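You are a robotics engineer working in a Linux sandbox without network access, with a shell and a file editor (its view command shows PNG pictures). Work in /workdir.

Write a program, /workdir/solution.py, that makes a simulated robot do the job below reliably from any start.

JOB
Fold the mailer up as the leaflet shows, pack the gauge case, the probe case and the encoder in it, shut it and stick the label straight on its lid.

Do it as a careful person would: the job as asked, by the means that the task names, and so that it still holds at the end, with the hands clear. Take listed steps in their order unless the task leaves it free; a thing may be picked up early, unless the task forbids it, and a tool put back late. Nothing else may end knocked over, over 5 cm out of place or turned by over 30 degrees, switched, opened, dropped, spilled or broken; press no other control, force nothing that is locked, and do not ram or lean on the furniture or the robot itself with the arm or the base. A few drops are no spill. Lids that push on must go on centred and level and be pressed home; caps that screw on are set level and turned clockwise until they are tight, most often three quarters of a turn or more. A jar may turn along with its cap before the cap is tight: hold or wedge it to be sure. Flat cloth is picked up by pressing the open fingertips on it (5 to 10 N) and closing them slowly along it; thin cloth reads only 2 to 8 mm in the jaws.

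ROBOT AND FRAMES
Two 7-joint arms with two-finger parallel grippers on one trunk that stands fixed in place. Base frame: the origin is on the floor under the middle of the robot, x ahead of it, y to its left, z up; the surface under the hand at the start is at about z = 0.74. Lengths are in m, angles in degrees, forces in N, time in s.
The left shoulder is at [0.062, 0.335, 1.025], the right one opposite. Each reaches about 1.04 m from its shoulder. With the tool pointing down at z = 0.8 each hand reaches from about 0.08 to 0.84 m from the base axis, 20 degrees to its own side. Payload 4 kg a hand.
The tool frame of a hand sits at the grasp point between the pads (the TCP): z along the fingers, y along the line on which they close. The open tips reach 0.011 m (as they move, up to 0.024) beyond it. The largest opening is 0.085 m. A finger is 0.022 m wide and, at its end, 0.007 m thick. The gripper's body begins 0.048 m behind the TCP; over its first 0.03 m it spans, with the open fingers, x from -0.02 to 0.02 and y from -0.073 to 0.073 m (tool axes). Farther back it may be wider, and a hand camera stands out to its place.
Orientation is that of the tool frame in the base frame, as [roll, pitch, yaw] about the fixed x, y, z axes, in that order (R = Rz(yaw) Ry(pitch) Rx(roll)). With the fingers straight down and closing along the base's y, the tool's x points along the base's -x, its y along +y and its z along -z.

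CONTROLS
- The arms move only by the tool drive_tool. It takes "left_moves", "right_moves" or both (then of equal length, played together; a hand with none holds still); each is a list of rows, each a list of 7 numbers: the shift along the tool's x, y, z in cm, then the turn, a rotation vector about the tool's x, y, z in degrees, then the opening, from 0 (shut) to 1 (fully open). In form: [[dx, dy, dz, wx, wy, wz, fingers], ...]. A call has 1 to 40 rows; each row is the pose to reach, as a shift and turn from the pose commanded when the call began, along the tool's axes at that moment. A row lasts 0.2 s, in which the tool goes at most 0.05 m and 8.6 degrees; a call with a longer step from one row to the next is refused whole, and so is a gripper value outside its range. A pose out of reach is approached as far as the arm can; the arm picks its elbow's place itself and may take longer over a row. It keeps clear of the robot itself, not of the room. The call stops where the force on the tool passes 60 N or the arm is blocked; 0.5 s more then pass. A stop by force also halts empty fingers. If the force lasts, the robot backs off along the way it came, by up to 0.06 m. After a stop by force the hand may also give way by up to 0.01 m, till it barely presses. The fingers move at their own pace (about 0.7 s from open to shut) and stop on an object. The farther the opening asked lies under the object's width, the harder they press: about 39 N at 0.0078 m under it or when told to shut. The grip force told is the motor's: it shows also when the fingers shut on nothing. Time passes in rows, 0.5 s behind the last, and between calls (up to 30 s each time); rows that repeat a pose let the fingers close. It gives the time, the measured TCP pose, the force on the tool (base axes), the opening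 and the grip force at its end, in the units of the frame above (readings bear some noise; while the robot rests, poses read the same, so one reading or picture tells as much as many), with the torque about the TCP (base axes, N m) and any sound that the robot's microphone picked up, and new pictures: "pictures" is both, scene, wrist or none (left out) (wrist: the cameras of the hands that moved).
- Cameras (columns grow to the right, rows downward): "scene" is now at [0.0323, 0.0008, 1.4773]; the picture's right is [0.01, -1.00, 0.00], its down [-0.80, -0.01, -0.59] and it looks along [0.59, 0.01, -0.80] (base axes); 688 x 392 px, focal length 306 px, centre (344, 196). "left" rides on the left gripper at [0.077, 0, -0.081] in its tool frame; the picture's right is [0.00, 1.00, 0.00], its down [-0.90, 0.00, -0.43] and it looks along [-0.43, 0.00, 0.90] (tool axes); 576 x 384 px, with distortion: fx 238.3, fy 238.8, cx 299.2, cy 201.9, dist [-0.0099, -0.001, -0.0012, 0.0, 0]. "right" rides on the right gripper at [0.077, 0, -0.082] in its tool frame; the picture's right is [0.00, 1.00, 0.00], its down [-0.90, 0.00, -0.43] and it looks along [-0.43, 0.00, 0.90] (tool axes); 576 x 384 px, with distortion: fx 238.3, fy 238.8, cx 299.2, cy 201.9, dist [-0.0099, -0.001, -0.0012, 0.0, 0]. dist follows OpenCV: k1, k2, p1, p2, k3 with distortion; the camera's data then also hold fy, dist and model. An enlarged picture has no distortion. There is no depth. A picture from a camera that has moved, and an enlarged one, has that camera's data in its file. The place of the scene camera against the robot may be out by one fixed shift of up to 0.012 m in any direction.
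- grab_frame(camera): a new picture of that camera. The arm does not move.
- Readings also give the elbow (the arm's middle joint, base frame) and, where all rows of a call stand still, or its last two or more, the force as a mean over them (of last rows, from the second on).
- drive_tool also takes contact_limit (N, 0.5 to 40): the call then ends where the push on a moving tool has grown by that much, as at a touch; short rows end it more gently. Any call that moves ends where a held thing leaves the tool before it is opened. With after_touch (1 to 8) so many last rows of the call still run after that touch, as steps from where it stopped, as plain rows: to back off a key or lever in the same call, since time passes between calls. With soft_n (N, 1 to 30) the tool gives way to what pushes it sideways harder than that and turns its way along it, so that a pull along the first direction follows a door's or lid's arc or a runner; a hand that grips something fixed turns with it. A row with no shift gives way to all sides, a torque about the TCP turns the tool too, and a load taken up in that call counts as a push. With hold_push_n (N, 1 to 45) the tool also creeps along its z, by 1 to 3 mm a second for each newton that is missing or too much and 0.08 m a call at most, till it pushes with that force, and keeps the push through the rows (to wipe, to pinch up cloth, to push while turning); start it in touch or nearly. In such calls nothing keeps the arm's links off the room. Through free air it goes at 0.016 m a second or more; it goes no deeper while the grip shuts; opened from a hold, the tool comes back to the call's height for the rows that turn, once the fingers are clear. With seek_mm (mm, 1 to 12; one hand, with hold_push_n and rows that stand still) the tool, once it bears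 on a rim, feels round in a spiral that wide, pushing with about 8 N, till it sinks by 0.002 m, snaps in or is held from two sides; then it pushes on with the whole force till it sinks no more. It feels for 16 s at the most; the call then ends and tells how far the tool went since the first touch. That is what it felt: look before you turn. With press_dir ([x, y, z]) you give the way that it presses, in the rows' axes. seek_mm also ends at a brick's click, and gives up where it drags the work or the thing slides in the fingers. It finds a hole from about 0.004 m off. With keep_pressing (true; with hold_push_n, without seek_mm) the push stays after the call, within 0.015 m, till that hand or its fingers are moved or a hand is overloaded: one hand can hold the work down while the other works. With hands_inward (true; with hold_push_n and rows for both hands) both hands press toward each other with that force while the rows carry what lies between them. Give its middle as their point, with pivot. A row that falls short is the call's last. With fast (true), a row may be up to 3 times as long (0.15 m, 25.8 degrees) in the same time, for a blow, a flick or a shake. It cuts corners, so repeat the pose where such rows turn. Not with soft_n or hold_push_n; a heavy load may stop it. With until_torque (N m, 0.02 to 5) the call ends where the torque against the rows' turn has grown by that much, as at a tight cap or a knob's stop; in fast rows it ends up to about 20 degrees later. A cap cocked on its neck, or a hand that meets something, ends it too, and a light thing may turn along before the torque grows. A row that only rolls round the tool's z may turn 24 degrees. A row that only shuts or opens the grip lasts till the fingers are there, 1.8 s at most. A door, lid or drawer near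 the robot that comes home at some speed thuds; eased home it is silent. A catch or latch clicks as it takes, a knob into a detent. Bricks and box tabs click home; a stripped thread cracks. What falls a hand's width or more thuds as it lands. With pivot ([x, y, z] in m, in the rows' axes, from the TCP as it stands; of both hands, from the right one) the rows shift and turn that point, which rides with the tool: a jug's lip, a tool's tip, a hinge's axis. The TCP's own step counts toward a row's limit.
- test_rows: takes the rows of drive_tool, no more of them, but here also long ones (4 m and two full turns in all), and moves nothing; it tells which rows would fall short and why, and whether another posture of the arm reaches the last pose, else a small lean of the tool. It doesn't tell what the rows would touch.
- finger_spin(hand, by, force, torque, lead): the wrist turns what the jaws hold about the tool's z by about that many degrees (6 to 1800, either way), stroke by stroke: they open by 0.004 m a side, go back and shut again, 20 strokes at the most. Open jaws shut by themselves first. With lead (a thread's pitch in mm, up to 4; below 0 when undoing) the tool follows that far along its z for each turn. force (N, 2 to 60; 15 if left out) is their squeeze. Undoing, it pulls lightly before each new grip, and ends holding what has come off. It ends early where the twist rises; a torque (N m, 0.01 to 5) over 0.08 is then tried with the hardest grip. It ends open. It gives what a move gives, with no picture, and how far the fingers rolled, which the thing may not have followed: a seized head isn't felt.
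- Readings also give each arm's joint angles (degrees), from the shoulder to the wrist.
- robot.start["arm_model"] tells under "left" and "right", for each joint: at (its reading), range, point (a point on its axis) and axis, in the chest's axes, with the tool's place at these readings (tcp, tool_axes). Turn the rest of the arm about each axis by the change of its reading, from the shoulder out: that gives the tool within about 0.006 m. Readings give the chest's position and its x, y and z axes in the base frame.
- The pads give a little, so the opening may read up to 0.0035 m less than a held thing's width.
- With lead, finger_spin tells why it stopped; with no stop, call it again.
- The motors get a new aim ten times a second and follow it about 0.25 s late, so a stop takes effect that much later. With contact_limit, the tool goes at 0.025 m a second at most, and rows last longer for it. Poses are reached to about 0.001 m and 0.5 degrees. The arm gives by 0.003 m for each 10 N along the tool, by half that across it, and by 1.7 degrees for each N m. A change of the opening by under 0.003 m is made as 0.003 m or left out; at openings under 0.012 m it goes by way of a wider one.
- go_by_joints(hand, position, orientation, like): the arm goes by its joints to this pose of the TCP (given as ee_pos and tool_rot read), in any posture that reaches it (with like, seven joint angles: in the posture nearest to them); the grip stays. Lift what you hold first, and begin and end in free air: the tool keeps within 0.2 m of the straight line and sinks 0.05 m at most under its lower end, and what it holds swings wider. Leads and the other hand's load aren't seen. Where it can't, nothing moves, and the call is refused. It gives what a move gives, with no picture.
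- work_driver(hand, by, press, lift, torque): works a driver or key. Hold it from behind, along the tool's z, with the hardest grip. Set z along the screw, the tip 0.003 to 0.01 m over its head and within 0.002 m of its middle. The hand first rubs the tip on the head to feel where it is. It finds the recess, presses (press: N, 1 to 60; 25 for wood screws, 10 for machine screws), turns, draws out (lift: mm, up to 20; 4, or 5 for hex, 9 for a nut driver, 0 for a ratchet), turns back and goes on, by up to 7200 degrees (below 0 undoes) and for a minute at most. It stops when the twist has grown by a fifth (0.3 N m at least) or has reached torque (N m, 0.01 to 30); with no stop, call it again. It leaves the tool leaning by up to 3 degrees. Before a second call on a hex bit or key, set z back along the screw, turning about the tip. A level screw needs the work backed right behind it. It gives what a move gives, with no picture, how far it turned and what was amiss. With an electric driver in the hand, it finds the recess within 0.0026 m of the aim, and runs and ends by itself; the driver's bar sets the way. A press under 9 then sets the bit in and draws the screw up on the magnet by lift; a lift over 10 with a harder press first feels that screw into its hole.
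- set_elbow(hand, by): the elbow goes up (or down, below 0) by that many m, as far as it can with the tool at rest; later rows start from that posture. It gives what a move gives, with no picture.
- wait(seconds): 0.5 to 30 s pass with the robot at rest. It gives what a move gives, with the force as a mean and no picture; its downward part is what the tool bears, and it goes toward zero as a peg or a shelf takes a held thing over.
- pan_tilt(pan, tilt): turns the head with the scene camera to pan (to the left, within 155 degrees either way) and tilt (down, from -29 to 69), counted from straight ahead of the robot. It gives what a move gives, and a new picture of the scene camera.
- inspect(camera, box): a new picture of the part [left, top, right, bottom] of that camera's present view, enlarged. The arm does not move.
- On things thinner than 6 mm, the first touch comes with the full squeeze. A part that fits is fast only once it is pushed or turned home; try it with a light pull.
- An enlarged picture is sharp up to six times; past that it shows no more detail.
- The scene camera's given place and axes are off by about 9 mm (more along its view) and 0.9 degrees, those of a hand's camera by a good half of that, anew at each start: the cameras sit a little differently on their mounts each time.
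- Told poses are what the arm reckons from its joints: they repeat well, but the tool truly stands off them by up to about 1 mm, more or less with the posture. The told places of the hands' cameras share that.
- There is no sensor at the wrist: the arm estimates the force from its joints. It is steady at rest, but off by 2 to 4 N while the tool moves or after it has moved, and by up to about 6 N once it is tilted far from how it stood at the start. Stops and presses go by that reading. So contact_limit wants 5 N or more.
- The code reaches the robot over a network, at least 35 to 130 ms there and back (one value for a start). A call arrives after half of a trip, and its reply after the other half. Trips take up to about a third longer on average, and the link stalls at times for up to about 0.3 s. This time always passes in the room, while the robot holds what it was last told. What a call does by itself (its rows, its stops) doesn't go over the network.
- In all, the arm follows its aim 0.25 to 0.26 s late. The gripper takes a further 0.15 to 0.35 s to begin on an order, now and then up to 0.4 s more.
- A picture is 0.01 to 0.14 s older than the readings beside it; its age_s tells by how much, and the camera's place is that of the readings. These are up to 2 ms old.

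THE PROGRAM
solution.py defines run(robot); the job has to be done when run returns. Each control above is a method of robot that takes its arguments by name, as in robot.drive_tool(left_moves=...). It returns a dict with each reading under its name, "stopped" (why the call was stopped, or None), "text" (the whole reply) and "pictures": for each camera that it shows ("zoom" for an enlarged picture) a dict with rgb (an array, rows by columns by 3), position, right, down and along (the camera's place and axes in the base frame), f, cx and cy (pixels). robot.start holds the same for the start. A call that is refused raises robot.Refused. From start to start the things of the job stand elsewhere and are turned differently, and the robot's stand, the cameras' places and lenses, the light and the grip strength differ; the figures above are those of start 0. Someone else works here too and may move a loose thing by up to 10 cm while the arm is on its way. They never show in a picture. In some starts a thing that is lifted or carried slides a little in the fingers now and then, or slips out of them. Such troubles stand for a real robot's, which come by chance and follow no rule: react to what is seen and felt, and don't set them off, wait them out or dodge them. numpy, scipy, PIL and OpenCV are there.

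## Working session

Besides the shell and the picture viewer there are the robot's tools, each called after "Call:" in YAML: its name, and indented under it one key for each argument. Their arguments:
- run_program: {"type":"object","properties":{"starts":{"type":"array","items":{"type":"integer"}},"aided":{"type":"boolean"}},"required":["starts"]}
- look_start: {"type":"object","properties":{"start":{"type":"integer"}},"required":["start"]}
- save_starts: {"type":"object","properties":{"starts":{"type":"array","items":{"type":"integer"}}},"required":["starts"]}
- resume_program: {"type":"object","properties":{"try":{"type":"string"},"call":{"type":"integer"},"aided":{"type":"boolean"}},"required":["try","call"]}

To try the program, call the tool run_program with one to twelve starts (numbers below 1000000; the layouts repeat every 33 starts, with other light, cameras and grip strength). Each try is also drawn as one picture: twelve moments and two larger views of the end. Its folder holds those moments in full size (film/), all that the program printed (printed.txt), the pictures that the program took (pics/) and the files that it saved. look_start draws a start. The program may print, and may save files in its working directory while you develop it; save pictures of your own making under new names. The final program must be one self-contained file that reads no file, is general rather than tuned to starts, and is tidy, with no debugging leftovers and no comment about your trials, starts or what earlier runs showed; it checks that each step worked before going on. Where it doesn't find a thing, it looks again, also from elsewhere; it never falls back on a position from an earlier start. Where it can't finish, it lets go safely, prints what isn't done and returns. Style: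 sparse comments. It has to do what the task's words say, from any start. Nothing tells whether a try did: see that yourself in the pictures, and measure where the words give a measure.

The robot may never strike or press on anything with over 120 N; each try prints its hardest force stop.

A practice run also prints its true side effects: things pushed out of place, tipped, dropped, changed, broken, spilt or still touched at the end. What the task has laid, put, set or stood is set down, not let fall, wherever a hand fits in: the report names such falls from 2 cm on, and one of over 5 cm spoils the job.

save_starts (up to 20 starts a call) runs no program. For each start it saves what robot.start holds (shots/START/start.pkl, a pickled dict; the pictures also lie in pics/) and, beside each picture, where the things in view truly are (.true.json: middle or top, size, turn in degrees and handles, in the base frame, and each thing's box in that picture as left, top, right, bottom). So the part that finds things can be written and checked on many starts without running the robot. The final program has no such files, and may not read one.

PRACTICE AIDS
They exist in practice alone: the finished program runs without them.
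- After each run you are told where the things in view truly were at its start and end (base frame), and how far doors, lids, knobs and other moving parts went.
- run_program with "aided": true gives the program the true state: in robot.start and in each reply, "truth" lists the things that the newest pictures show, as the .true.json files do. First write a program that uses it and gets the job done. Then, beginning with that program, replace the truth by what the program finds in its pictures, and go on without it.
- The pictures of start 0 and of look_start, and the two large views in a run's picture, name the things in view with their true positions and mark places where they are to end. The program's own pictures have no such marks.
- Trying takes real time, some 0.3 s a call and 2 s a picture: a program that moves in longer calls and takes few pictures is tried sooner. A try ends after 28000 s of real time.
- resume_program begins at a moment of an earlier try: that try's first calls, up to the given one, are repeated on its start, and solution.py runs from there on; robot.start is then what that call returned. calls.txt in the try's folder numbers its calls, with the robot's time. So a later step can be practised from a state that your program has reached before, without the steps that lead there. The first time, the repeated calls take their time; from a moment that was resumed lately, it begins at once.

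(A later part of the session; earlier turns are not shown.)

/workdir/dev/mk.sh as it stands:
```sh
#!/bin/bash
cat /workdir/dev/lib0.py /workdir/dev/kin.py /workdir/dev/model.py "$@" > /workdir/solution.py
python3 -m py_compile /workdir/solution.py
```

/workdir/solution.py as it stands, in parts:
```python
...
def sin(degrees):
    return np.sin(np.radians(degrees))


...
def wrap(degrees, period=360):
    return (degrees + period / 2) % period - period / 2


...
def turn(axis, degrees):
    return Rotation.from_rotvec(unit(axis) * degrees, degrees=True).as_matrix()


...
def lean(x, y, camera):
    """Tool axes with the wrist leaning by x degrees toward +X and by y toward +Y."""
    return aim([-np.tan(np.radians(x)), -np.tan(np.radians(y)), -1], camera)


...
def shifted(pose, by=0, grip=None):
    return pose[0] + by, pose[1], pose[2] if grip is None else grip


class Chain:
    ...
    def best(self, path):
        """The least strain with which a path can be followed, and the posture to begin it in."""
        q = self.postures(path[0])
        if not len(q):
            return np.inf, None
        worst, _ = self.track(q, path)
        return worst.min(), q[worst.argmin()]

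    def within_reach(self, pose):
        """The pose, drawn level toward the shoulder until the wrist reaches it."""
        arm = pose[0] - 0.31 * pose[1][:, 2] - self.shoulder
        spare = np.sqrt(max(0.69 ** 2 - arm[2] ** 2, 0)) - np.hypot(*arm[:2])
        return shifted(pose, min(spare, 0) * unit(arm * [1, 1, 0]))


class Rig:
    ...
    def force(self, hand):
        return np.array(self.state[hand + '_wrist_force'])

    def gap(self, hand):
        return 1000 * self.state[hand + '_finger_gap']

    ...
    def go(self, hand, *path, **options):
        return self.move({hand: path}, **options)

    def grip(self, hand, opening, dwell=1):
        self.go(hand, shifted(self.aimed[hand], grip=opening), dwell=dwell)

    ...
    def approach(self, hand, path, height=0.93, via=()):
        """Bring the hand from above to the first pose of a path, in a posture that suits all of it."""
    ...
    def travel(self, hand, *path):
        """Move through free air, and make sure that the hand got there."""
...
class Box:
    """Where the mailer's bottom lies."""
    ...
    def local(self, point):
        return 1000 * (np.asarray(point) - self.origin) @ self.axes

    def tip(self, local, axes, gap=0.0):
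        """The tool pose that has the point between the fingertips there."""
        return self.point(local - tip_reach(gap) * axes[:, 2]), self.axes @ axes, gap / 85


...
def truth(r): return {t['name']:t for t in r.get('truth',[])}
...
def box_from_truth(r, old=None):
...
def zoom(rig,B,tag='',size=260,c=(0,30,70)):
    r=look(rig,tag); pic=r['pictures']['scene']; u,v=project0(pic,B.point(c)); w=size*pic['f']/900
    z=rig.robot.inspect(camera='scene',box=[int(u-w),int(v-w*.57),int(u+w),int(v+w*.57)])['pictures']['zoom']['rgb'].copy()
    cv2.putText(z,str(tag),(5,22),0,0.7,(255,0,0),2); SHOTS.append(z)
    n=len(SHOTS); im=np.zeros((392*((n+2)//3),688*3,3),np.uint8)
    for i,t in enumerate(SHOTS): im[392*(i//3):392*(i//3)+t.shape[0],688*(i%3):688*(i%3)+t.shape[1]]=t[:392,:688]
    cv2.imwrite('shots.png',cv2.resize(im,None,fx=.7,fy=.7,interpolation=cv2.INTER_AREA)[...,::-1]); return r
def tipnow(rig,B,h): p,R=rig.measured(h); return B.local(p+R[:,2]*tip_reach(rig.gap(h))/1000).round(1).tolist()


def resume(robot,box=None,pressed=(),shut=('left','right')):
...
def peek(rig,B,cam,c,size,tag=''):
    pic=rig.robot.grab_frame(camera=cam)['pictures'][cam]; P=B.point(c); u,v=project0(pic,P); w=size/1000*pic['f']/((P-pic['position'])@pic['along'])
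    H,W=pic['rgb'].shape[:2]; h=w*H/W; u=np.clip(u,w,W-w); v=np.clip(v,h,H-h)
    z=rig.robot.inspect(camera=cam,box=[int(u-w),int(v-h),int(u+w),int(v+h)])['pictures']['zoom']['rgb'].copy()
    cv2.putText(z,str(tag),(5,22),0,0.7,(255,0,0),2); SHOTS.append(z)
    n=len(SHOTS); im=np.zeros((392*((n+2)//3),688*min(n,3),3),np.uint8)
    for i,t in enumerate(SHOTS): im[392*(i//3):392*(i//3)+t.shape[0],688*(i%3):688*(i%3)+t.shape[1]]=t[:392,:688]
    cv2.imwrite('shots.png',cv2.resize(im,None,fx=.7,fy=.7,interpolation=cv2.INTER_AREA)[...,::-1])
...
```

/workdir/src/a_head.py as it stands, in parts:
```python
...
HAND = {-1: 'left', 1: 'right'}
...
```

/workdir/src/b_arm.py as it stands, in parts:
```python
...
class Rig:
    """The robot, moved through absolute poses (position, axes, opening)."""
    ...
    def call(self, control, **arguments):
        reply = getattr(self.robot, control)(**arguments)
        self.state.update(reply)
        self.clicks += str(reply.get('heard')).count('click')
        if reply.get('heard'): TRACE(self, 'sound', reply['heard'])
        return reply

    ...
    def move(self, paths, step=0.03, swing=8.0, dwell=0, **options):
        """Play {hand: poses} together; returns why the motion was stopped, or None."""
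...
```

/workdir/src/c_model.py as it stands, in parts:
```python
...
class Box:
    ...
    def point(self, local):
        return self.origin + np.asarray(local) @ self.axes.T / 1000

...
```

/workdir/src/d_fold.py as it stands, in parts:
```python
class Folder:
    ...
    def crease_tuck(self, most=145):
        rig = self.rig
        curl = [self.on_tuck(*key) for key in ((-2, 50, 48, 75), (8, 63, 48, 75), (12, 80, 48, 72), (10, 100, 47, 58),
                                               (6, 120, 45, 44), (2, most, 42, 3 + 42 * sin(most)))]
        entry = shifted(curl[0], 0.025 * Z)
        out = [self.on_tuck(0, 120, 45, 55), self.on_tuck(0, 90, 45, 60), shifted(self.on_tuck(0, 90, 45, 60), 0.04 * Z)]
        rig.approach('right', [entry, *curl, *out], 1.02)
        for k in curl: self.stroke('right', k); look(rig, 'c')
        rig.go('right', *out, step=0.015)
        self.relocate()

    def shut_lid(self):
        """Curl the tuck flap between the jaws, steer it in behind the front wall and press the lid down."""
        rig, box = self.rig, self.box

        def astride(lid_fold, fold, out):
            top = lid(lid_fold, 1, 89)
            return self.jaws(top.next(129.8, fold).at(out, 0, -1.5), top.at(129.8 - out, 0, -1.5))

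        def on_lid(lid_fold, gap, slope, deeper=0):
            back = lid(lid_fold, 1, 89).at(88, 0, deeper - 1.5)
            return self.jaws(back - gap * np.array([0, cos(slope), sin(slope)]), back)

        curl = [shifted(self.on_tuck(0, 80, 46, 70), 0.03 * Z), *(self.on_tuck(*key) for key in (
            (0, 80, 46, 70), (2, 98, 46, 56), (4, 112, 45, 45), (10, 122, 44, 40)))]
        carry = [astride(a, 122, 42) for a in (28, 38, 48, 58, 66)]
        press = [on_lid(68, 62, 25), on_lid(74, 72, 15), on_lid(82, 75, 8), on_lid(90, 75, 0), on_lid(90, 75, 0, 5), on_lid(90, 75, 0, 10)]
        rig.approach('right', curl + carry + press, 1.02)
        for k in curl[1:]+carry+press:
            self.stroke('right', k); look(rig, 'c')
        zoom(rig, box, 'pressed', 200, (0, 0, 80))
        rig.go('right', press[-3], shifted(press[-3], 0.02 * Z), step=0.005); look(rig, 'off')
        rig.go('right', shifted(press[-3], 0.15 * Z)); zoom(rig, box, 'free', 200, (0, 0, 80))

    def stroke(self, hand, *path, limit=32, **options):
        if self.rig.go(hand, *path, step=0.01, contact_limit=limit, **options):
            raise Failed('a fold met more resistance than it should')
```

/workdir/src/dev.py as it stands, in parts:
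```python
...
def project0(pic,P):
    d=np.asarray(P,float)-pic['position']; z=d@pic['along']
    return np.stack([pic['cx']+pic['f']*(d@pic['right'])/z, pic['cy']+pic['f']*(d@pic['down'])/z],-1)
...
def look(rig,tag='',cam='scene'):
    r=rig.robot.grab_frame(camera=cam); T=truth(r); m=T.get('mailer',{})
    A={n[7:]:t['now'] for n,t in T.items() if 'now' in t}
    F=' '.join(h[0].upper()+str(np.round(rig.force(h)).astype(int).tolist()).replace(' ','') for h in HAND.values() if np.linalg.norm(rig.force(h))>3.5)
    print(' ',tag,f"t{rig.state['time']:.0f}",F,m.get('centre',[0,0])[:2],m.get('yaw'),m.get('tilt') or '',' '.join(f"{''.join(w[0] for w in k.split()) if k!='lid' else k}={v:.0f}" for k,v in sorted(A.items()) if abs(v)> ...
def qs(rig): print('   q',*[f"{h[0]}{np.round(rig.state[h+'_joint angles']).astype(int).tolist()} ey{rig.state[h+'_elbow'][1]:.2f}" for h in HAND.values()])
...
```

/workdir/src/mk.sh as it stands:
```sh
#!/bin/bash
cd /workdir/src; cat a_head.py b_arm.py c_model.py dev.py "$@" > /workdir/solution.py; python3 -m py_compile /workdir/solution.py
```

```bash
cd /workdir/src; cat > f_pack.py <<'E'


class Thing:
    """One of the three things to pack: its size, and its place and tilt in the mailer."""

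    HEIGHT = 17.0

    def __init__(self, name, length, width, slot, tilt):
        self.name, self.length, self.width, self.slot, self.tilt = name, length, width, slot, tilt


THINGS = (Thing('gauge case', 90, 50, -58, 20), Thing('probe case', 100, 36, 66, -20), Thing('encoder', 60, 40, 7, 0))


class Packer:
    """Moves the things with the left hand."""

    LEAN = 15

    def __init__(self, rig):
        self.rig = rig

    def holding(self, frame, gap, at=(0, 0, 0), turned=np.eye(3)):
        """The pose that holds a thing which lies along the frame's Y, with the middle of its underside here."""
        return frame.tip(at + turned @ (0, 0, 7), turned @ lean(0, -self.LEAN, -Y), gap)

    def grasps(self, thing, frame):
        above = self.holding(frame, thing.width + 28, (0, -15, 70))
        return above, self.holding(frame, thing.width + 28), self.holding(frame, thing.width - 8)

    def take(self, thing, place):
        rig, chain = self.rig, self.rig.chain['left']
        frames = [Box(*place.origin[:2], place.yaw + turned) for turned in (-90, 90)]
        frame = min(frames, key=lambda frame: chain.best(self.grasps(thing, frame))[0] + abs(wrap(frame.yaw + 90)) / 200)
        above, around, shut = self.grasps(thing, frame)
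        rig.approach('left', [above, around], 0.90)
        rig.go('left', around, step=0.015)
        rig.go('left', shut, dwell=4); print('   gap', rig.gap('left'), rig.state['left_grip_force'])
        rig.go('left', shifted(shut, 0.02 * Z), step=0.01)
        rig.go('left', rig.chain['left'].within_reach(shifted(shut, 0.12 * Z))); print('   gap', rig.gap('left'), rig.force('left'))

    def stow(self, thing, box):
        rig, tight = self.rig, thing.width - 8
        rests = 3.5 + thing.width / 2 * abs(sin(thing.tilt))

        def at(x, y, z, pitch=0, tilt=0, gap=tight):
            pose = self.holding(box, thing.width, (x, y, z), turn(Y, tilt) @ turn(X, pitch))
            return shifted(pose, grip=gap / 85)

        way = [(0, -80, 115, 12), (0, -8, 98, 12), (0, 0, 72, 12), (thing.slot * 0.3, 3, 45, 6, thing.tilt * 0.6),
               (thing.slot * 0.9, 4, rests + 14, 0, thing.tilt), (thing.slot, 4, rests, 0, thing.tilt)]
        if thing.tilt:
            way[3:3] = []
        loose = thing.width + 7
        rig.approach('left', [at(*key) for key in way], 0.92)
        for key in way[1:]:
            s=rig.go('left', at(*key), step=0.012, contact_limit=12); print('   ', key[:3], s, np.round(rig.force('left')), tipnow(rig,box,'left'))
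        peek(rig, box, 'left', (thing.slot, 4, 10), 120, 'down')
        rig.grip('left', loose / 85, 3)
        rig.go('left', at(thing.slot * 0.9, 2, rests + 18, 0, thing.tilt, loose), step=0.008)
        rig.go('left', *(at(*key, *(0,) * (5 - len(key)), loose) for key in way[3::-1]), step=0.02)
E
cat > t1.py <<'E'

def run(robot):
    rig,f=resume(robot,Box(.5265,.016,-89),shut=['left','right'])
    B=f.box; pk=Packer(rig); print(B.origin,B.yaw)
    rig.travel('right',shifted(rig.aimed['right'],np.array([0,-.3,0.])))
    for th,I in zip(THINGS,(Box(.569,.414,-107),Box(.703,.259,-161),Box(.857,.192,159))):
        pk.take(th,I); pk.stow(th,B)
        rig.travel('left',shifted(rig.aimed['left'],np.array([0.05,.27,0.05])))
        r=zoom(rig,B,th.name,180,(0,0,40)); T=truth(r); B=box_from_truth(r,B)
        print([(k[0],B.local(T[k]['centre']).round().tolist(),T[k]['yaw'],T[k]['tilt']) for k in ('gauge case','probe case','encoder') if k in T])
    f.box=B; f.shut_lid()
E
./mk.sh d_fold.py e_label.py f_pack.py t1.py; tail -n +365 ../runs/043_start9/calls.txt | head -14; grep -n "release\|left" ../runs/043_start9/solution.py | tail -5
```

```text
365 553.6 s drive_tool
366 553.7 s grab_frame
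367 554.9 s drive_tool
368 555.0 s grab_frame
369 556.8 s drive_tool
370 556.8 s grab_frame
371 557.8 s drive_tool
372 559.5 s drive_tool
373 562.0 s drive_tool
374 562.1 s grab_frame
375 564.6 s drive_tool
376 577.7 s go_by_joints
377 580.8 s drive_tool
378 583.4 s drive_tool
504:        rig.press('left', 22); look(rig, 'pressed')
505:        rig.go('left', *over[::-1], box.tip((-30, -105, 60), axes), box.tip((-30, -115, 110), axes), step=0.02)
700:    rig,f=resume(robot,shut=['left'],pressed=['left'])
701:    f.crease_tuck(); f.release('left',.15)
702:    rig.go('left',rig.chain['left'].within_reach(shifted(rig.aimed['left'],np.array([0,.25,.1]))))
```

Call:
resume_program:
  try: "043_start9"
  call: 374
  aided: true

```text
start 9: the program ran to its end; ended at 740 s after 103 calls; force stops 0; side effects: none; picture: runs/052_start9/film.png
truly, at the start (base frame, m): mailer middle [0.535, 0.012, 0.741], turned -88.0 degrees; gauge case middle [0.569, 0.414, 0.748], turned -107.0 degrees; mailer inside top [0.539, 0.012, 0.743], turned -88.0 degrees; probe case middle [0.703, 0.259, 0.748], turned -161.0 degrees; encoder middle [0.857, 0.192, 0.748], turned 159.0 degrees; label middle [0.756, -0.344, 0.815], turned -51.0 degrees; mailer right front ear middle [0.438, -0.128, 0.741], turned to -0.0 degrees (shut 90.0, open 0.0); mailer left front ear middle [0.427, 0.142, 0.741], turned to -0.0 degrees (shut 90.0, open 0.0); mailer right wall top middle [0.543, -0.175, 0.741], turned to 0.0 degrees (shut 90.0, open 0.0); mailer right outer wall middle [0.541, -0.134, 0.741], turned to -0.0 degrees (shut 90.0, open 0.0); mailer right inner wall middle [0.545, -0.215, 0.741], turned to 0.0 degrees (shut 90.0, open 0.0); mailer left wall top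 middle [0.527, 0.198, 0.741], turned to 0.0 degrees (shut 90.0, open 0.0); mailer left inner wall middle [0.525, 0.239, 0.741], turned to 0.0 degrees (shut 90.0, open 0.0); mailer left outer wall middle [0.529, 0.157, 0.741], turned to -0.0 degrees (shut 90.0, open 0.0); mailer front wall middle [0.431, 0.007, 0.741], turned to 0.0 degrees (shut 90.0, open 0.0); mailer right back ear middle [0.643, -0.119, 0.741], turned to 0.0 degrees (shut 90.0, open 0.0)
truly, at the end (base frame, m): mailer middle [0.48, -0.198, 0.741], turned -85.0 degrees; gauge case middle [0.48, -0.123, 0.751], turned -175.0 degrees; probe case middle [0.532, -0.057, 0.748], turned 178.0 degrees; encoder middle [0.79, 0.247, 0.748], turned 159.0 degrees; label middle [0.756, -0.344, 0.815], turned -51.0 degrees; mailer lid middle [0.481, -0.197, 0.826], turned to 80.3 degrees (shut 90.0, open 0.0); mailer tuck flap middle [0.416, -0.203, 0.802], turned to 97.9 degrees (shut 90.0, open 0.0); mailer left wall top middle [0.471, -0.093, 0.817], turned to 87.0 degrees (shut 90.0, open 0.0); mailer right wall top middle [0.488, -0.302, 0.817], turned to 88.2 degrees (shut 90.0, open 0.0); mailer front wall middle [0.413, -0.203, 0.779], turned to 89.3 degrees (shut 90.0, open 0.0); mailer left lid wing middle [0.468, -0.102, 0.798], turned to 92.3 degrees (shut 90.0, open 0.0); mailer right lid wing middle [0.484, -0.294, 0.798], turned to 90.6 degrees (shut 90.0, open 0.0); mailer left outer wall middle [0.471, -0.089, 0.779], turned to 89.7 degrees (shut 90.0, open 0.0); mailer left inner wall middle [0.471, -0.097, 0.78], turned to 92.5 degrees (shut 90.0, open 0.0); mailer left front ear middle [0.435, -0.096, 0.778], turned to 89.6 degrees (shut 90.0, open 0.0); mailer back wall middle [0.545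, -0.192, 0.779], turned to 91.0 degrees (shut 90.0, open 0.0)
truly, parts that move: mailer right front ear turns from 90 (shut) to 0 (open) degrees: -0 at the start, -0 to 89.6 on the way, 89.6 at the end; mailer left front ear turns from 90 (shut) to 0 (open) degrees: -0 at the start, -0 to 89.9 on the way, 89.6 at the end; mailer right wall top turns from 90 (shut) to 0 (open) degrees: 0 at the start, 0 to 89.1 on the way, 88.2 at the end; mailer right outer wall turns from 90 (shut) to 0 (open) degrees: -0 at the start, -0 to 89.6 on the way, 89.6 at the end; mailer right inner wall turns from 90 (shut) to 0 (open) degrees: 0 at the start, 0 to 91.2 on the way, 91.2 at the end; mailer left wall top turns from 90 (shut) to 0 (open) degrees: 0 at the start, 0 to 92.4 on the way, 87 at the end; mailer left inner wall turns from 90 (shut) to 0 (open) degrees: 0 at the start, 0 to 92.5 on the way, 92.5 at the end; mailer left outer wall turns from 90 (shut) to 0 (open) degrees: -0 at the start, -0 to 90.3 on the way, 89.7 at the end
ged by as much as was asked; the commanded pose now lies on the row's line, as far along as the tool got [ 2. -2. -0.] [19.2, 4.6, 68.0]
    (66, 4, np.float64(9.656362579862037)) None [0. 2. 6.] [65.5, 5.4, 22.4]
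  probe case t629  [0.502, -0.194] -84.0  llw=92 rlw=91 tf=72
[('g', [-72.0, 7.0, 11.0], -175.0, 0), ('p', [-132.0, 45.0, 8.0], 178.0, 0), ('e', [-344.0, 396.0, 8.0], 159.0, 0)]
   > l by joints 0.3 0.3 
   gap 32.0 0.1
   gap 32.0 [ 0.1 -2.4  0.6]
   > l by joints 5.7 6.0 
    (0, -8, 98) None [ 0. -1.  2.] [-0.1, -9.4, 103.9]
    (0, 0, 72) None [ 1. -2.  1.] [-0.1, -1.7, 77.8]
    (2.1, 3, 45) None [ 1. -0.  2.] [2.3, 3.4, 51.3]
    (6.3, 4, np.float64(17.5)) None [ 0. -1.  2.] [6.4, 4.1, 23.9]
    (7, 4, np.float64(3.5)) None [ 1. -0.  3.] [6.7, 3.4, 9.6]
  encoder t694  [0.502, -0.194] -84.0  llw=92 lwt=87 rlw=91 tf=72
[('g', [-73.0, 7.0, 11.0], -175.0, 0), ('p', [-133.0, 45.0, 8.0], 178.0, 0), ('e', [-407.0, 334.0, 8.0], 159.0, 0)]
   > r by joints 1.3 1.3 
  c t716  [0.502, -0.194] -84.0  llw=92 lwt=87 rlw=91 tf=80
  c t718 R[0,1,4] [0.502, -0.194] -84.0  llw=92 lwt=87 lid=2 rlw=91 tf=96
  c t719 R[0,2,4] [0.504, -0.193] -83.0  llw=92 lwt=87 lid=4 rlw=91 tf=109
  c t721 R[0,1,4] [0.504, -0.193] -83.0  llw=92 lwt=87 lid=10 rlw=91 tf=119
  c t723 R[-1,-1,4] [0.504, -0.193] -83.0  liw=92 llw=92 lwt=87 lid=26 rlw=91 tf=119
  c t724 L[3,0,2] R[-1,0,5] [0.503, -0.193] -83.0  liw=92 llw=92 lwt=87 lid=35 rlw=91 tf=120
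  c t726 L[3,0,2] R[0,0,4] [0.502, -0.194] -84.0  liw=92 llw=92 lwt=87 lid=44 rlw=91 tf=121
  c t728 L[4,0,2] [0.503, -0.194] -84.0  llw=92 lwt=87 lid=55 rlw=91 tf=121
  c t729 L[4,0,2] R[-1,1,3] [0.505, -0.194] -84.0  liw=92 llw=92 lwt=87 lid=63 rlw=91 tf=119
  c t730 L[4,0,2] [0.504, -0.194] -84.0  llw=92 lwt=87 lid=64 rlw=91 tf=105
  c t731 L[4,0,2] R[2,1,4] [0.503, -0.194] -84.0  liw=92 llw=92 lwt=87 lid=70 rlw=91 tf=103
  c t733 L[4,0,2] R[1,0,4] [0.503, -0.194] -84.0  liw=92 llw=92 lwt=87 lid=79 rlw=91 tf=99
  c t734 L[4,0,2] R[3,0,12] [0.503, -0.194] -84.0  liw=92 llw=92 lwt=87 lid=81 rlw=91 tf=98
  c t734 L[4,0,2] R[2,0,9] [0.487, -0.196] -85.0  llw=92 lwt=87 lid=81 rlw=91 tf=98
  c t736 L[4,0,2] R[2,1,5] [0.48, -0.197] -85.0  liw=92 llw=92 lwt=87 lid=80 rlw=91 tf=98
  pressed t736 L[4,0,2] R[2,1,5] [0.48, -0.197] -85.0  liw=92 llw=92 lwt=87 lid=80 rlw=91 tf=98
  off t738 L[4,0,2] [0.48, -0.198] -85.0  liw=92 llw=92 lwt=87 lid=80 rlw=91 tf=98
  free t740 L[4,0,2] [0.48, -0.198] -85.0  liw=92 llw=92 lwt=87 lid=80 rlw=91 tf=98
```

```bash
cd /workdir; head -24 runs/052_start9/printed.txt | cut -c1-220
```

```text
  resume t562  [0.527, 0.017] -89.0  liw=87 llw=93 rlw=92 tf=72
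[0.52680454 0.01695118 0.74      ] -89.05282125630185
   > l direct 0.0 
   gap 50.0 38.6
   gap 50.0 [ 0.9 -2.7  0. ]
   > l direct 0.0 
    (0, -8, 98) None [ 2. -0. -0.] [-1.1, -9.4, 104.1]
    (0, 0, 72) None [-0. -1.  1.] [-0.8, -1.5, 78.3]
    (-17.4, 3, 45) None [ 1. -2.  1.] [-16.9, 2.9, 51.5]
    (-52.2, 4, np.float64(26.05050358314172)) None [ 1. -4.  1.] [-50.0, 3.8, 31.8]
    (-58, 4, np.float64(12.050503583141717)) None [ 1. -3.  4.] [-55.6, 4.0, 19.9]
  gauge case t596  [0.527, 0.015] -89.0  liw=87 llw=93 rlw=92 tf=72
[('g', [-59.0, 3.0, 11.0], -179.0, 0), ('p', [-242.0, 180.0, 8.0], -161.0, 0), ('e', [-173.0, 333.0, 8.0], 159.0, 0)]
   > l direct 0.0 
   gap 36.0 31.3
   gap 36.0 [ 2.1 -1.5 -0.7]
   > l direct 0.1 
    (0, -8, 98) None [ 0. -1.  2.] [-0.2, -9.6, 105.2]
    (0, 0, 72) None [-1. -2.  5.] [-0.4, -2.0, 80.6]
   > l stopped in row 3 (left hand): the force on the tool changed by as much as was asked; the commanded pose now lies on the row's line, as far along as the tool got [-2.0, 6.0, 19.0]
    (19.8, 3, 45) stopped in row 3 (left hand): the force on the tool changed by as much as was asked; the commanded pose now lies on the row's line, as far along as the tool got [-0. -1. -0.] [10.6, 2.0, 71.4]
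   > l stopped in row 2 (left hand): the force on the tool changed by as much as was asked; the commanded pose now lies on the row's line, as far along as the tool got [-3.0, 34.0, 38.0]
    (59.4, 4, np.float64(23.656362579862037)) stopped in row 2 (left hand): the force on the tool changed by as much as was asked; the commanded pose now lies on the row's line, as far along as the tool got [ 2. -2. -0.]
    (66, 4, np.float64(9.656362579862037)) None [0. 2. 6.] [65.5, 5.4, 22.4]
```

View /workdir/runs/052_start9/shots.png

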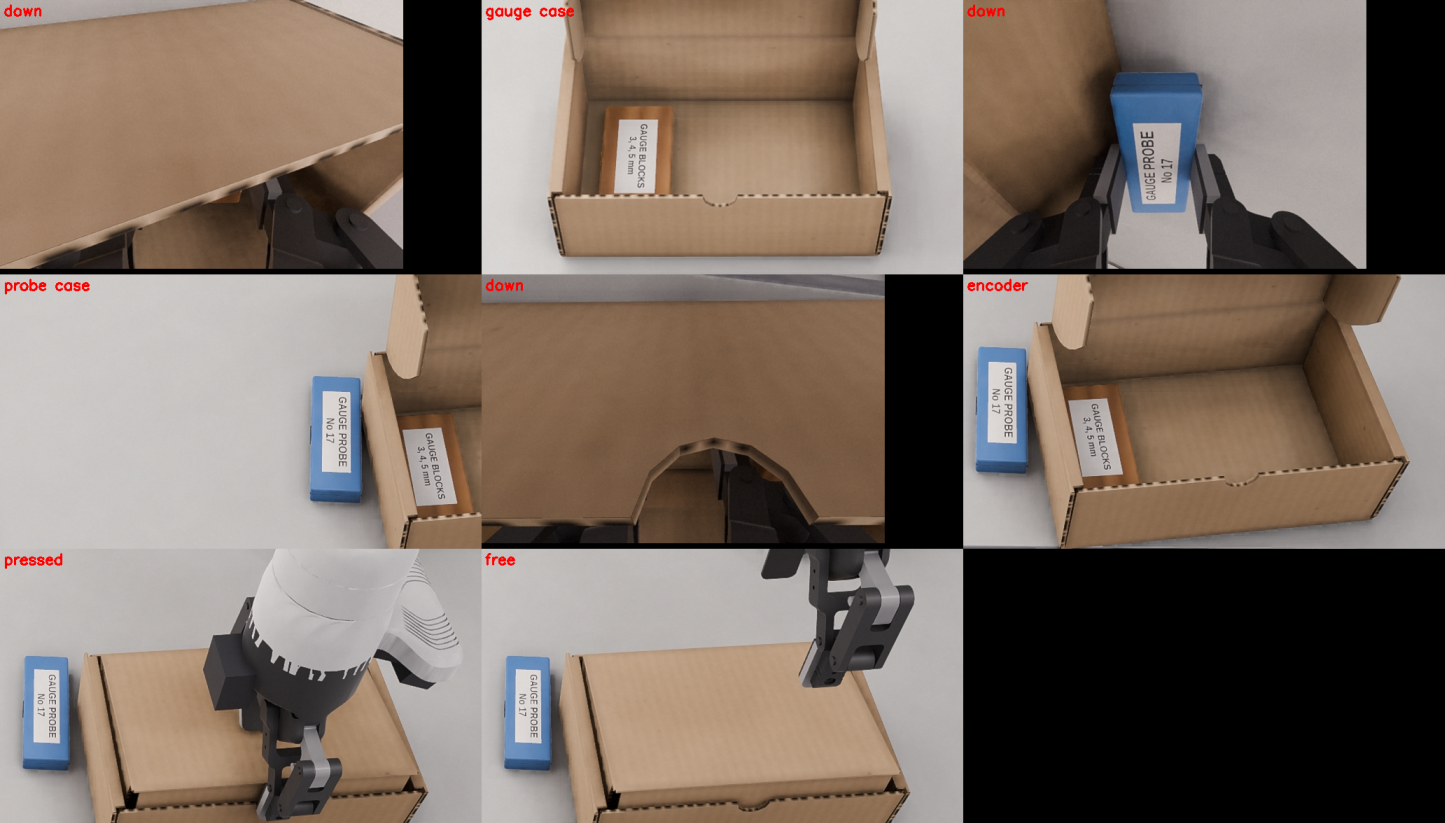

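```bash
cd /workdir/src; python3 - <<'E'
s=open('f_pack.py').read()
s=s.replace("rig.approach('left', [above, around], 0.90)","rig.approach('left', [above, around], 1.03)")
s=s.replace("rig.approach('left', [at(*key) for key in way], 0.92)","rig.approach('left', [at(*key) for key in way], 1.03)")
s=s.replace("""        if thing.tilt:
            way[3:3] = []
""","")
s=s.replace("""        rig.go('left', around, step=0.015)
""","""        t=truth(rig.robot.grab_frame(camera='left')).get(thing.name) or truth(rig.robot.grab_frame(camera='scene'))[thing.name]
        if np.linalg.norm(t['centre'][:2]-place.origin[:2])>.004: print('   moved'); return self.take(thing,Box(*t['centre'][:2],t['yaw']))
        rig.go('left', around, step=0.015)
""").replace("print('   ', key[:3], s, np","print('   ', np.round(key[:3]), bool(s), np").replace("        peek(rig, box, 'left', (thing.slot, 4, 10), 120, 'down')\n","")
open('f_pack.py','w').write(s)
s=open('d_fold.py').read()
s=s.replace("""        for k in curl[1:]+carry+press:
            self.stroke('right', k); look(rig, 'c')
        zoom(rig, box, 'pressed', 200, (0, 0, 80))
""","""        self.stroke('right', *curl[1:], *carry, *press); look(rig, 'pressed')
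""").replace("for k in curl: self.stroke('right', k); look(rig, 'c')","self.stroke('right', *curl); look(rig, 'curled')")
open('d_fold.py','w').write(s)
E
sed -i "s/    f.box=B; f.shut_lid()/    f.box=B; f.shut_lid()/" t1.py; ./mk.sh d_fold.py e_label.py f_pack.py t1.py
```

```text
(no output)
```

Call:
resume_program:
  try: "043_start9"
  call: 374
  aided: true

```text
start 9: the program ran to its end; ended at 739 s after 72 calls; force stops 0; side effects: none; picture: runs/053_start9/film.png
truly, at the start (base frame, m): mailer middle [0.535, 0.012, 0.741], turned -88.0 degrees; gauge case middle [0.569, 0.414, 0.748], turned -107.0 degrees; mailer inside top [0.539, 0.012, 0.743], turned -88.0 degrees; probe case middle [0.703, 0.259, 0.748], turned -161.0 degrees; encoder middle [0.857, 0.192, 0.748], turned 159.0 degrees; label middle [0.756, -0.344, 0.815], turned -51.0 degrees; mailer right front ear middle [0.438, -0.128, 0.741], turned to -0.0 degrees (shut 90.0, open 0.0); mailer left front ear middle [0.427, 0.142, 0.741], turned to -0.0 degrees (shut 90.0, open 0.0); mailer right wall top middle [0.543, -0.175, 0.741], turned to 0.0 degrees (shut 90.0, open 0.0); mailer right outer wall middle [0.541, -0.134, 0.741], turned to -0.0 degrees (shut 90.0, open 0.0); mailer right inner wall middle [0.545, -0.215, 0.741], turned to 0.0 degrees (shut 90.0, open 0.0); mailer left wall top middle [0.527, 0.198, 0.741], turned to 0.0 degrees (shut 90.0, open 0.0); mailer left inner wall middle [0.525, 0.239, 0.741], turned to 0.0 degrees (shut 90.0, open 0.0); mailer left outer wall middle [0.529, 0.157, 0.741], turned to -0.0 degrees (shut 90.0, open 0.0); mailer front wall middle [0.431, 0.007, 0.741], turned to 0.0 degrees (shut 90.0, open 0.0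); mailer right back ear middle [0.643, -0.119, 0.741], turned to 0.0 degrees (shut 90.0, open 0.0)
truly, at the end (base frame, m): encoder middle [0.79, 0.247, 0.748], turned 159.0 degrees; label middle [0.756, -0.344, 0.815], turned -51.0 degrees; mailer lid middle [0.525, 0.016, 0.814], turned to 91.0 degrees (shut 90.0, open 0.0); mailer left wall top middle [0.524, 0.121, 0.816], turned to 92.1 degrees (shut 90.0, open 0.0); mailer right wall top middle [0.526, -0.089, 0.817], turned to 88.8 degrees (shut 90.0, open 0.0); mailer front wall middle [0.458, 0.015, 0.779], turned to 89.3 degrees (shut 90.0, open 0.0); mailer tuck flap middle [0.461, 0.015, 0.778], turned to 88.7 degrees (shut 90.0, open 0.0); mailer left outer wall middle [0.524, 0.124, 0.779], turned to 89.7 degrees (shut 90.0, open 0.0); mailer left front ear middle [0.487, 0.121, 0.778], turned to 89.6 degrees (shut 90.0, open 0.0); mailer left lid wing middle [0.525, 0.111, 0.786], turned to 92.5 degrees (shut 90.0, open 0.0); mailer right lid wing middle [0.526, -0.081, 0.786], turned to 91.5 degrees (shut 90.0, open 0.0); mailer left inner wall middle [0.524, 0.117, 0.779], turned to 87.3 degrees (shut 90.0, open 0.0); mailer right front ear middle [0.489, -0.09, 0.778], turned to 89.6 degrees (shut 90.0, open 0.0); mailer right inner wall middle [0.526, -0.086, 0.78], turned to 90.7 degrees (shut 90.0, open 0.0); mailer back wall middle [0.591, 0.016, 0.779], turned to 91.0 degrees (shut 90.0, open 0.0); mailer right outer wall middle [0.526, -0.093, 0.779], turned to 89.6 degrees (shut 90.0, open 0.0)
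truly, parts that move: mailer right front ear turns from 90 (shut) to 0 (open) degrees: -0 at the start, -0 to 89.6 on the way, 89.6 at the end; mailer left front ear turns from 90 (shut) to 0 (open) degrees: -0 at the start, -0 to 89.6 on the way, 89.6 at the end; mailer right wall top turns from 90 (shut) to 0 (open) degrees: 0 at the start, 0 to 89 on the way, 88.8 at the end; mailer right outer wall turns from 90 (shut) to 0 (open) degrees: -0 at the start, -0 to 89.6 on the way, 89.6 at the end; mailer right inner wall turns from 90 (shut) to 0 (open) degrees: 0 at the start, 0 to 90.7 on the way, 90.7 at the end; mailer left wall top turns from 90 (shut) to 0 (open) degrees: 0 at the start, 0 to 92.3 on the way, 92.1 at the end; mailer left inner wall turns from 90 (shut) to 0 (open) degrees: 0 at the start, 0 to 87.3 on the way, 87.3 at the end; mailer left outer wall turns from 90 (shut) to 0 (open) degrees: -0 at the start, -0 to 89.7 on the way, 89.7 at the end
  resume t562  [0.527, 0.017] -89.0  liw=87 llw=93 rlw=92 tf=72
[0.52680454 0.01695118 0.74      ] -89.05282125630185
   > l by joints 0.0 0.0 
   gap 50.0 39.0
   gap 50.0 [ 2.5 -1.  -0.3]
   > l direct 0.0 
    [ 0 -8 98] False [ 1. -1.  0.] [0.2, -9.2, 105.3]
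    [ 0  0 72] False [ 0. -1.  1.] [0.6, -2.2, 79.0]
    [-17.   3.  45.] False [ 1. -2.  2.] [-14.8, 2.0, 52.8]
    [-52.   4.  26.] False [ 2. -2. -0.] [-50.5, 3.4, 33.0]
    [-58.   4.  12.] False [ 1. -2.  2.] [-55.5, 3.2, 19.4]
  gauge case t602 L[1,-3,1] [0.527, 0.017] -89.0  liw=87 llw=93 rlw=92 tf=72
[('g', [-57.0, 3.0, 11.0], -179.0, 0), ('p', [-239.0, 180.0, 8.0], -161.0, 0), ('e', [-170.0, 333.0, 8.0], 159.0, 0)]
   > l direct 0.0 
   gap 36.0 38.8
   gap 36.0 [ 1.2 -1.8 -1. ]
   > l direct 0.1 
    [ 0 -8 98] False [ 1. -1. -1.] [-0.3, -9.6, 106.0]
    [ 0  0 72] False [ 0. -2.  1.] [0.6, -2.0, 79.6]
    [20.  3. 45.] False [-0. -2. -0.] [19.0, 1.5, 52.5]
    [59.  4. 24.] False [-2.  0. -2.] [57.8, 3.3, 31.3]
    [66.  4. 10.] False [ 0. -1.  1.] [64.7, 3.4, 17.5]
  probe case t635  [0.527, 0.017] -89.0  liw=87 llw=93 rlw=92 tf=72
[('g', [-57.0, 3.0, 11.0], -179.0, 0), ('p', [65.0, 3.0, 11.0], -179.0, 0), ('e', [-170.0, 333.0, 8.0], 159.0, 0)]
   > l by joints 0.3 0.3 
   gap 32.0 0.0
   gap 32.0 [ 0.2 -2.3  0.8]
   > l by joints 0.0 0.0 
    [ 0 -8 98] False [ 1. -3.  1.] [-0.9, -9.2, 104.2]
    [ 0  0 72] False [ 0. -1.  2.] [-0.2, -1.2, 77.7]
    [ 2.  3. 45.] False [ 1. -2.  1.] [1.7, 3.4, 50.8]
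    [ 6.  4. 18.] False [-0. -1.  0.] [5.3, 4.1, 23.2]
    [7. 4. 4.] False [ 2. -0.  1.] [6.5, 4.5, 8.9]
  encoder t702 L[2,-3,1] [0.527, 0.017] -89.0  liw=87 llw=93 rlw=92 tf=72
[('g', [-57.0, 3.0, 11.0], -179.0, 0), ('p', [65.0, 3.0, 11.0], -179.0, 0), ('e', [-226.0, 267.0, 8.0], 159.0, 0)]
   > r by joints 0.2 0.2 
  pressed t735 R[0,0,8] [0.525, 0.016] -90.0  liw=87 llw=92 lid=91 rlw=92 tf=89
  off t737  [0.525, 0.016] -90.0  liw=87 llw=92 lid=91 rlw=92 tf=89
  free t739  [0.525, 0.016] -90.0  liw=87 llw=92 lid=91 rlw=92 tf=89
```

```bash
cd /workdir
python3 -c "
import cv2,numpy as np
a=[cv2.resize(cv2.imread(f'shots/{n}/pics/000_scene.png'),(480,273),interpolation=cv2.INTER_AREA) for n in range(20)]
for i,x in enumerate(a): cv2.putText(x,str(i),(5,22),0,.8,(0,0,255),2)
cv2.imwrite('/tmp/v.png',np.vstack([np.hstack(a[i:i+4]) for i in range(0,20,4)]))"
```

```text
(no output)
```

View /tmp/v.png

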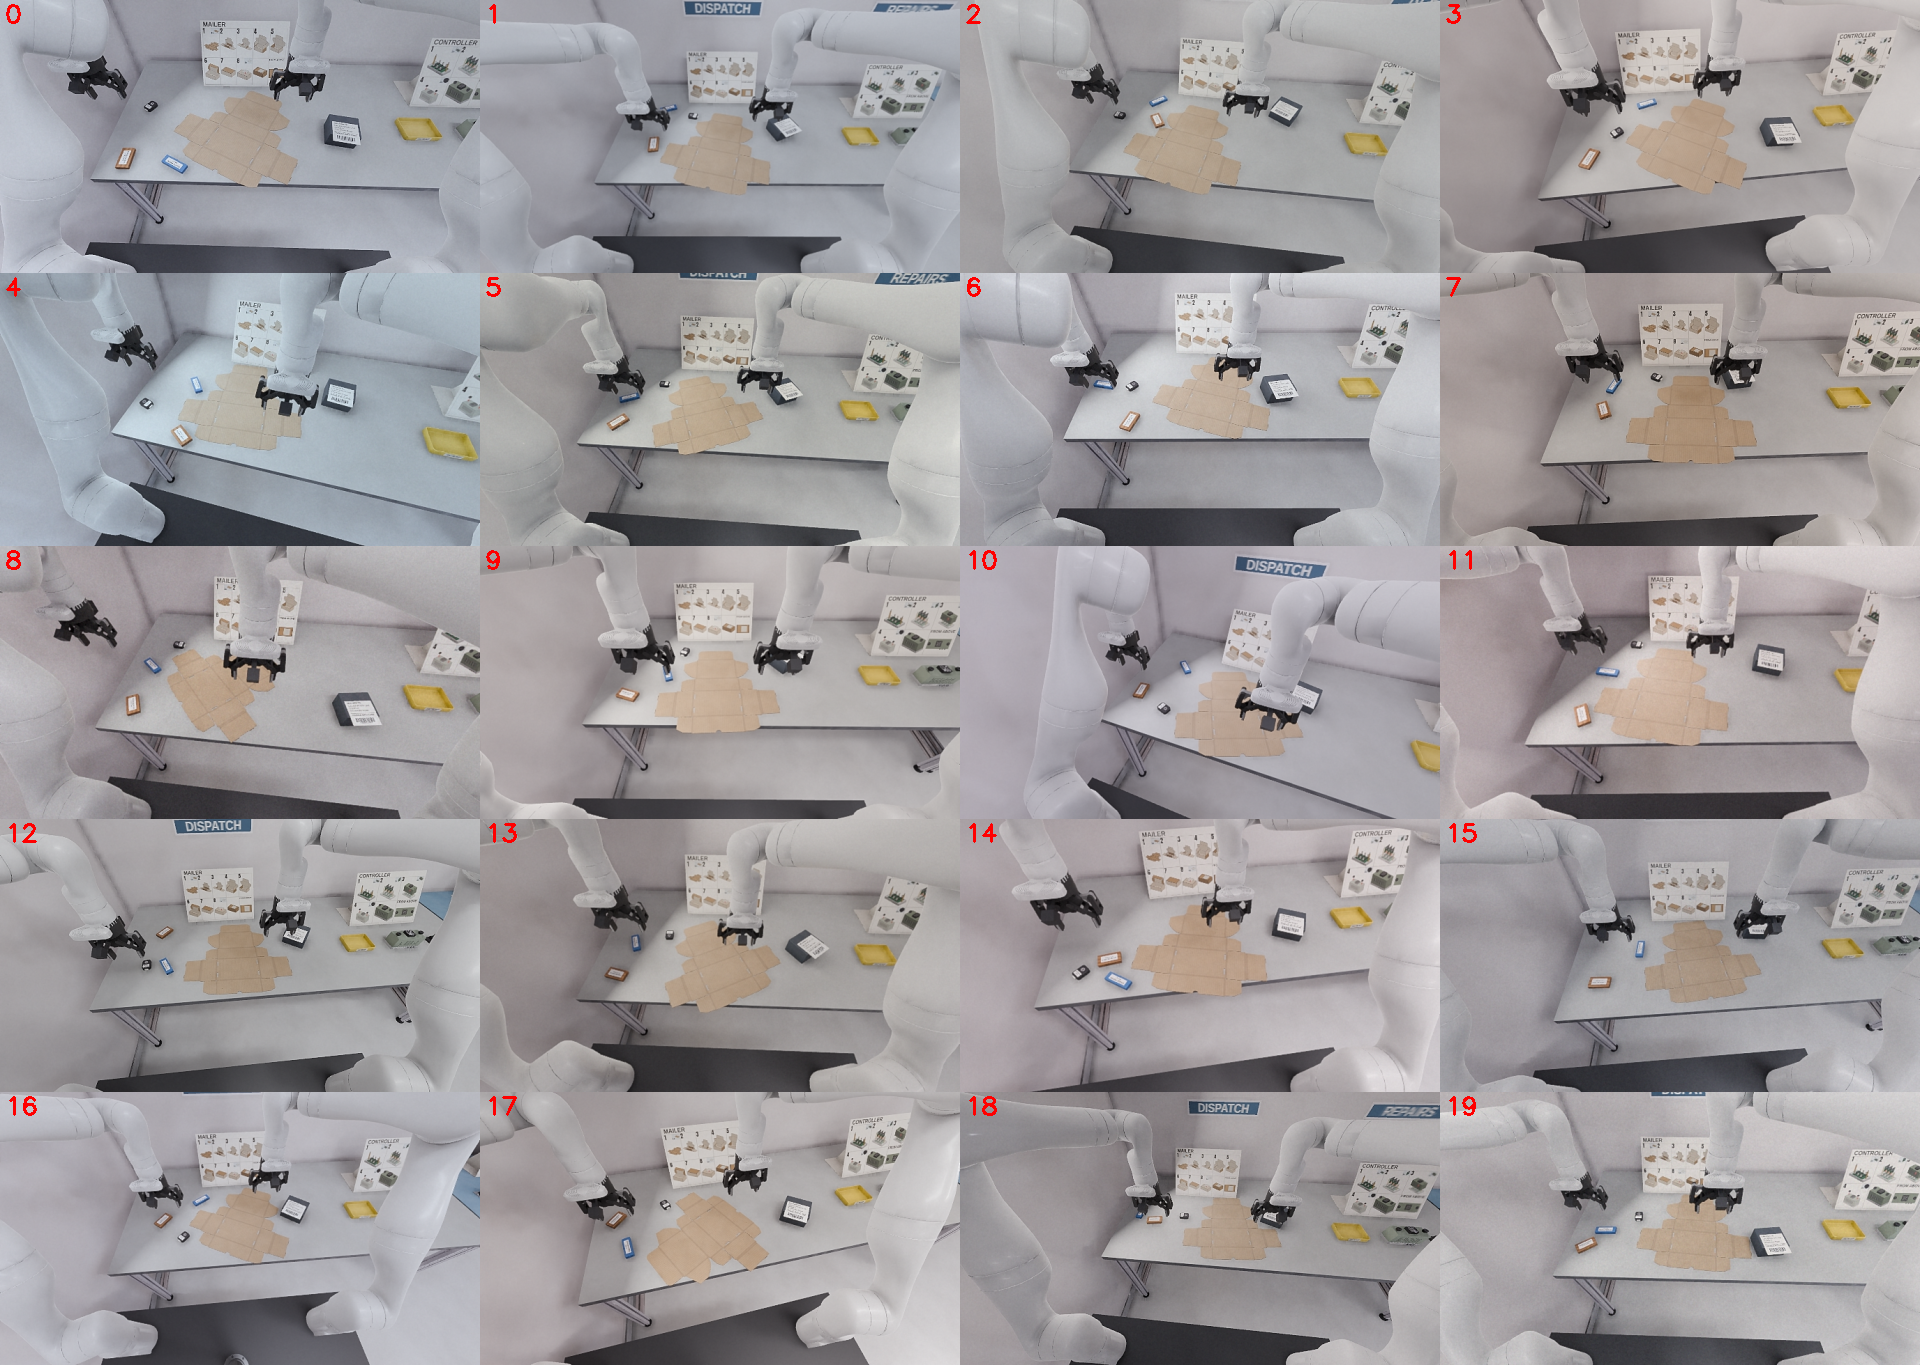

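```bash
cd /workdir; python3 - <<'E'
import pickle,json,numpy as np
for n in range(20):
    s=pickle.load(open(f'shots/{n}/start.pkl','rb')); p=s['pictures']['scene']; T=json.load(open(f'shots/{n}/pics/000_scene.true.json'))['things']
    print(n,np.round(p['position'],2),round(p['f']),s['head pan, tilt'] if 'head pan, tilt' in s else [k for k in s if 'head' in k],T[0]['foot_top_z'],np.round(s['chest position'],3),np.round(s['left_ee_pos'],2),np.round(s['right_ee_pos'],2),round(s['pictures']['left']['f']))
print(list(s.keys()), list(p.keys()), list(s['pictures']['left'].keys()))
E
ls dev *.png 2>/dev/null | head -40
```

```text
0 [0.03 0.   1.48] 306 [0.6, 53.6] [0.74, 0.743] [ 0.    -0.     1.025] [0.54 0.42 1.01] [ 0.52 -0.15  1.03] 238
1 [0.04 0.   1.48] 253 [1.0, 51.2] [0.74, 0.743] [ 0.    -0.     1.025] [0.48 0.25 0.99] [ 0.51 -0.19  1.02] 238
2 [0.03 0.01 1.48] 277 [6.1, 51.5] [0.74, 0.743] [ 0.    -0.     1.025] [0.53 0.41 1.01] [ 0.53 -0.1   1.  ] 238
3 [ 0.03 -0.01  1.48] 277 [-6.1, 54.4] [0.74, 0.743] [-0.    -0.     1.025] [0.43 0.17 1.08] [ 0.52 -0.17  1.03] 238
4 [0.03 0.02 1.48] 296 [13.8, 52.9] [0.74, 0.743] [0.    0.    1.025] [0.48 0.5  1.01] [ 0.38 -0.    1.05] 238
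5 [0.04 0.01 1.48] 270 [3.5, 50.0] [0.74, 0.743] [-0.    -0.     1.025] [0.51 0.36 1.  ] [ 0.53 -0.1   1.02] 238
6 [0.03 0.   1.48] 291 [0.6, 52.2] [0.74, 0.743] [-0.     0.     1.025] [0.5  0.33 0.98] [ 0.53 -0.12  0.98] 238
7 [ 0.04 -0.    1.48] 296 [-3.0, 51.2] [0.74, 0.743] [-0.    -0.     1.025] [0.5  0.21 1.05] [ 0.51 -0.19  1.02] 238
8 [0.03 0.01 1.48] 297 [5.7, 52.1] [0.74, 0.743] [ 0.    -0.     1.025] [0.49 0.51 1.03] [0.38 0.01 1.07] 238
9 [0.04 0.   1.48] 286 [0.6, 50.5] [0.74, 0.743] [-0.    -0.     1.025] [0.42 0.2  1.07] [ 0.43 -0.16  1.06] 238
10 [0.04 0.03 1.49] 286 [20.2, 44.6] [0.74, 0.743] [ 0.    -0.     1.025] [0.51 0.46 0.98] [ 0.38 -0.02  1.03] 238
11 [ 0.03 -0.    1.48] 304 [-0.9, 52.2] [0.74, 0.743] [-0.    -0.     1.025] [0.55 0.3  0.98] [ 0.53 -0.1   0.98] 238
12 [ 0.04 -0.01  1.48] 258 [-5.0, 49.0] [0.74, 0.743] [0.    0.    1.025] [0.47 0.33 1.02] [ 0.51 -0.19  1.04] 238
13 [0.03 0.   1.48] 268 [3.0, 54.8] [0.74, 0.743] [ 0.    -0.     1.025] [0.45 0.31 1.04] [ 0.46 -0.05  0.98] 238
14 [ 0.03 -0.01  1.48] 317 [-7.9, 52.8] [0.74, 0.743] [-0.     0.     1.025] [0.49 0.24 1.05] [ 0.52 -0.16  0.98] 238
15 [ 0.03 -0.01  1.48] 268 [-3.9, 51.6] [0.74, 0.743] [0.    0.    1.025] [0.51 0.19 0.98] [ 0.47 -0.28  1.02] 238
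16 [ 0.03 -0.01  1.48] 240 [-4.8, 54.8] [0.74, 0.743] [0.    0.    1.025] [0.49 0.23 0.99] [ 0.52 -0.17  1.02] 238
17 [ 0.03 -0.02  1.48] 270 [-12.9, 54.4] [0.74, 0.743] [-0.    -0.     1.025] [0.49 0.23 1.  ] [ 0.5  -0.2   1.01] 238
18 [0.04 0.01 1.48] 240 [5.9, 50.1] [0.74, 0.743] [ 0.    -0.     1.025] [0.49 0.23 1.02] [ 0.5  -0.22  1.01] 238
19 [0.04 0.   1.48] 272 [1.8, 51.2] [0.74, 0.743] [0.    0.    1.025] [0.54 0.35 0.99] [ 0.45 -0.08  1.07] 238
['stopped', 'text', 'time', 'left_ee_pos', 'left_tool_rot', 'left_wrist_force', 'left_moment', 'left_finger_gap', 'left_grip_force', 'left_joint angles', 'left_elbow', 'right_ee_pos', 'right_tool_rot', 'right_wrist_force', 'right_moment', 'right_finger_gap', 'right_grip_force', 'right_joint angles', 'right_elbow', 'chest position', 'chest axes', 'head pan, tilt', 'pictures', 'arm_model'] ['position', 'right', 'down', 'along', 'f', 'cx', 'cy', 'age_s', 'rgb'] ['position', 'right', 'down', 'along', 'f', 'cx', 'cy', 'fy', 'dist', 'model', 'age_s', 'rgb']
dev:
e1.py
e10.py
e11.py
e2.py
e3.py
e4.py
e5.py
e6.py
e7.py
e8.py
e9.py
fold.py
kin.py
lib0.py
mk.sh
model.py
roll.py
```

```bash
cd /workdir/src; cat >> dev.py <<'E'
import pickle
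DATA=[]
def framed(rig,cam,pts,tag,save_full=False):
    r=rig.robot.grab_frame(camera=cam); pic=r['pictures'][cam]; H,W=pic['rgb'].shape[:2]
    uv=project0(pic,pts); lo=np.clip(uv.min(0),0,[W,H]); hi=np.clip(uv.max(0),0,[W,H])
    z=rig.robot.inspect(camera=cam,box=[int(lo[0]),int(lo[1]),int(hi[0]),int(hi[1])])
    st={k:v for k,v in rig.state.items() if k not in('pictures','text','truth','arm_model')}
    d=dict(tag=tag,cam=cam,zoom=z['pictures']['zoom'],full=pic,truth=truth(r),state=st)
    pickle.dump(d,open(f'd{len(DATA):03d}.pkl','wb')); DATA.append(tag); return r
E
cat > t1.py <<'E'

def run(robot):
    rig=Rig(robot); T=truth(robot.start); B=box_from_truth(robot.start)
    rig.call('pan_tilt',pan=0,tilt=50)
    clear={h:[(np.array([.45,-.36*s,1.15]),lean(0,0,-X),1.)] for s,h in HAND.items()}
    print(rig.move(clear,step=.045)); qs(rig)
    pts=B.point([(x,y,0) for x,y in ((-290,-90),(290,-90),(-190,-165),(190,-165),(-180,270),(180,270),(-120,360),(120,360))])
    r=framed(rig,'scene',pts,'blank'); T=truth(r)
    framed(rig,'scene',[(x,y,.75) for x in (.35,.92) for y in (.02,.62)],'items')
    L=np.array(T['label']['centre']); framed(rig,'scene',[L+(x,y,z) for x in (-.1,.1) for y in (-.1,.1) for z in (0,-.07)],'label')
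    c=B.point((0,70,0))
    for s,h in HAND.items():
        for cam,off in ((-X,(-.06,-.05*s)),(-s*Y,(0,-.06*s))):
            p=rig.chain[h].within_reach((np.array([c[0]+off[0],c[1]+off[1],1.02]),lean(0,0,cam),1.))
            rig.travel(h,p); qs(rig); framed(rig,h,pts,'wrist')
        rig.travel(h,*clear[h])
E
./mk.sh d_fold.py t1.py
```

```text
(no output)
```

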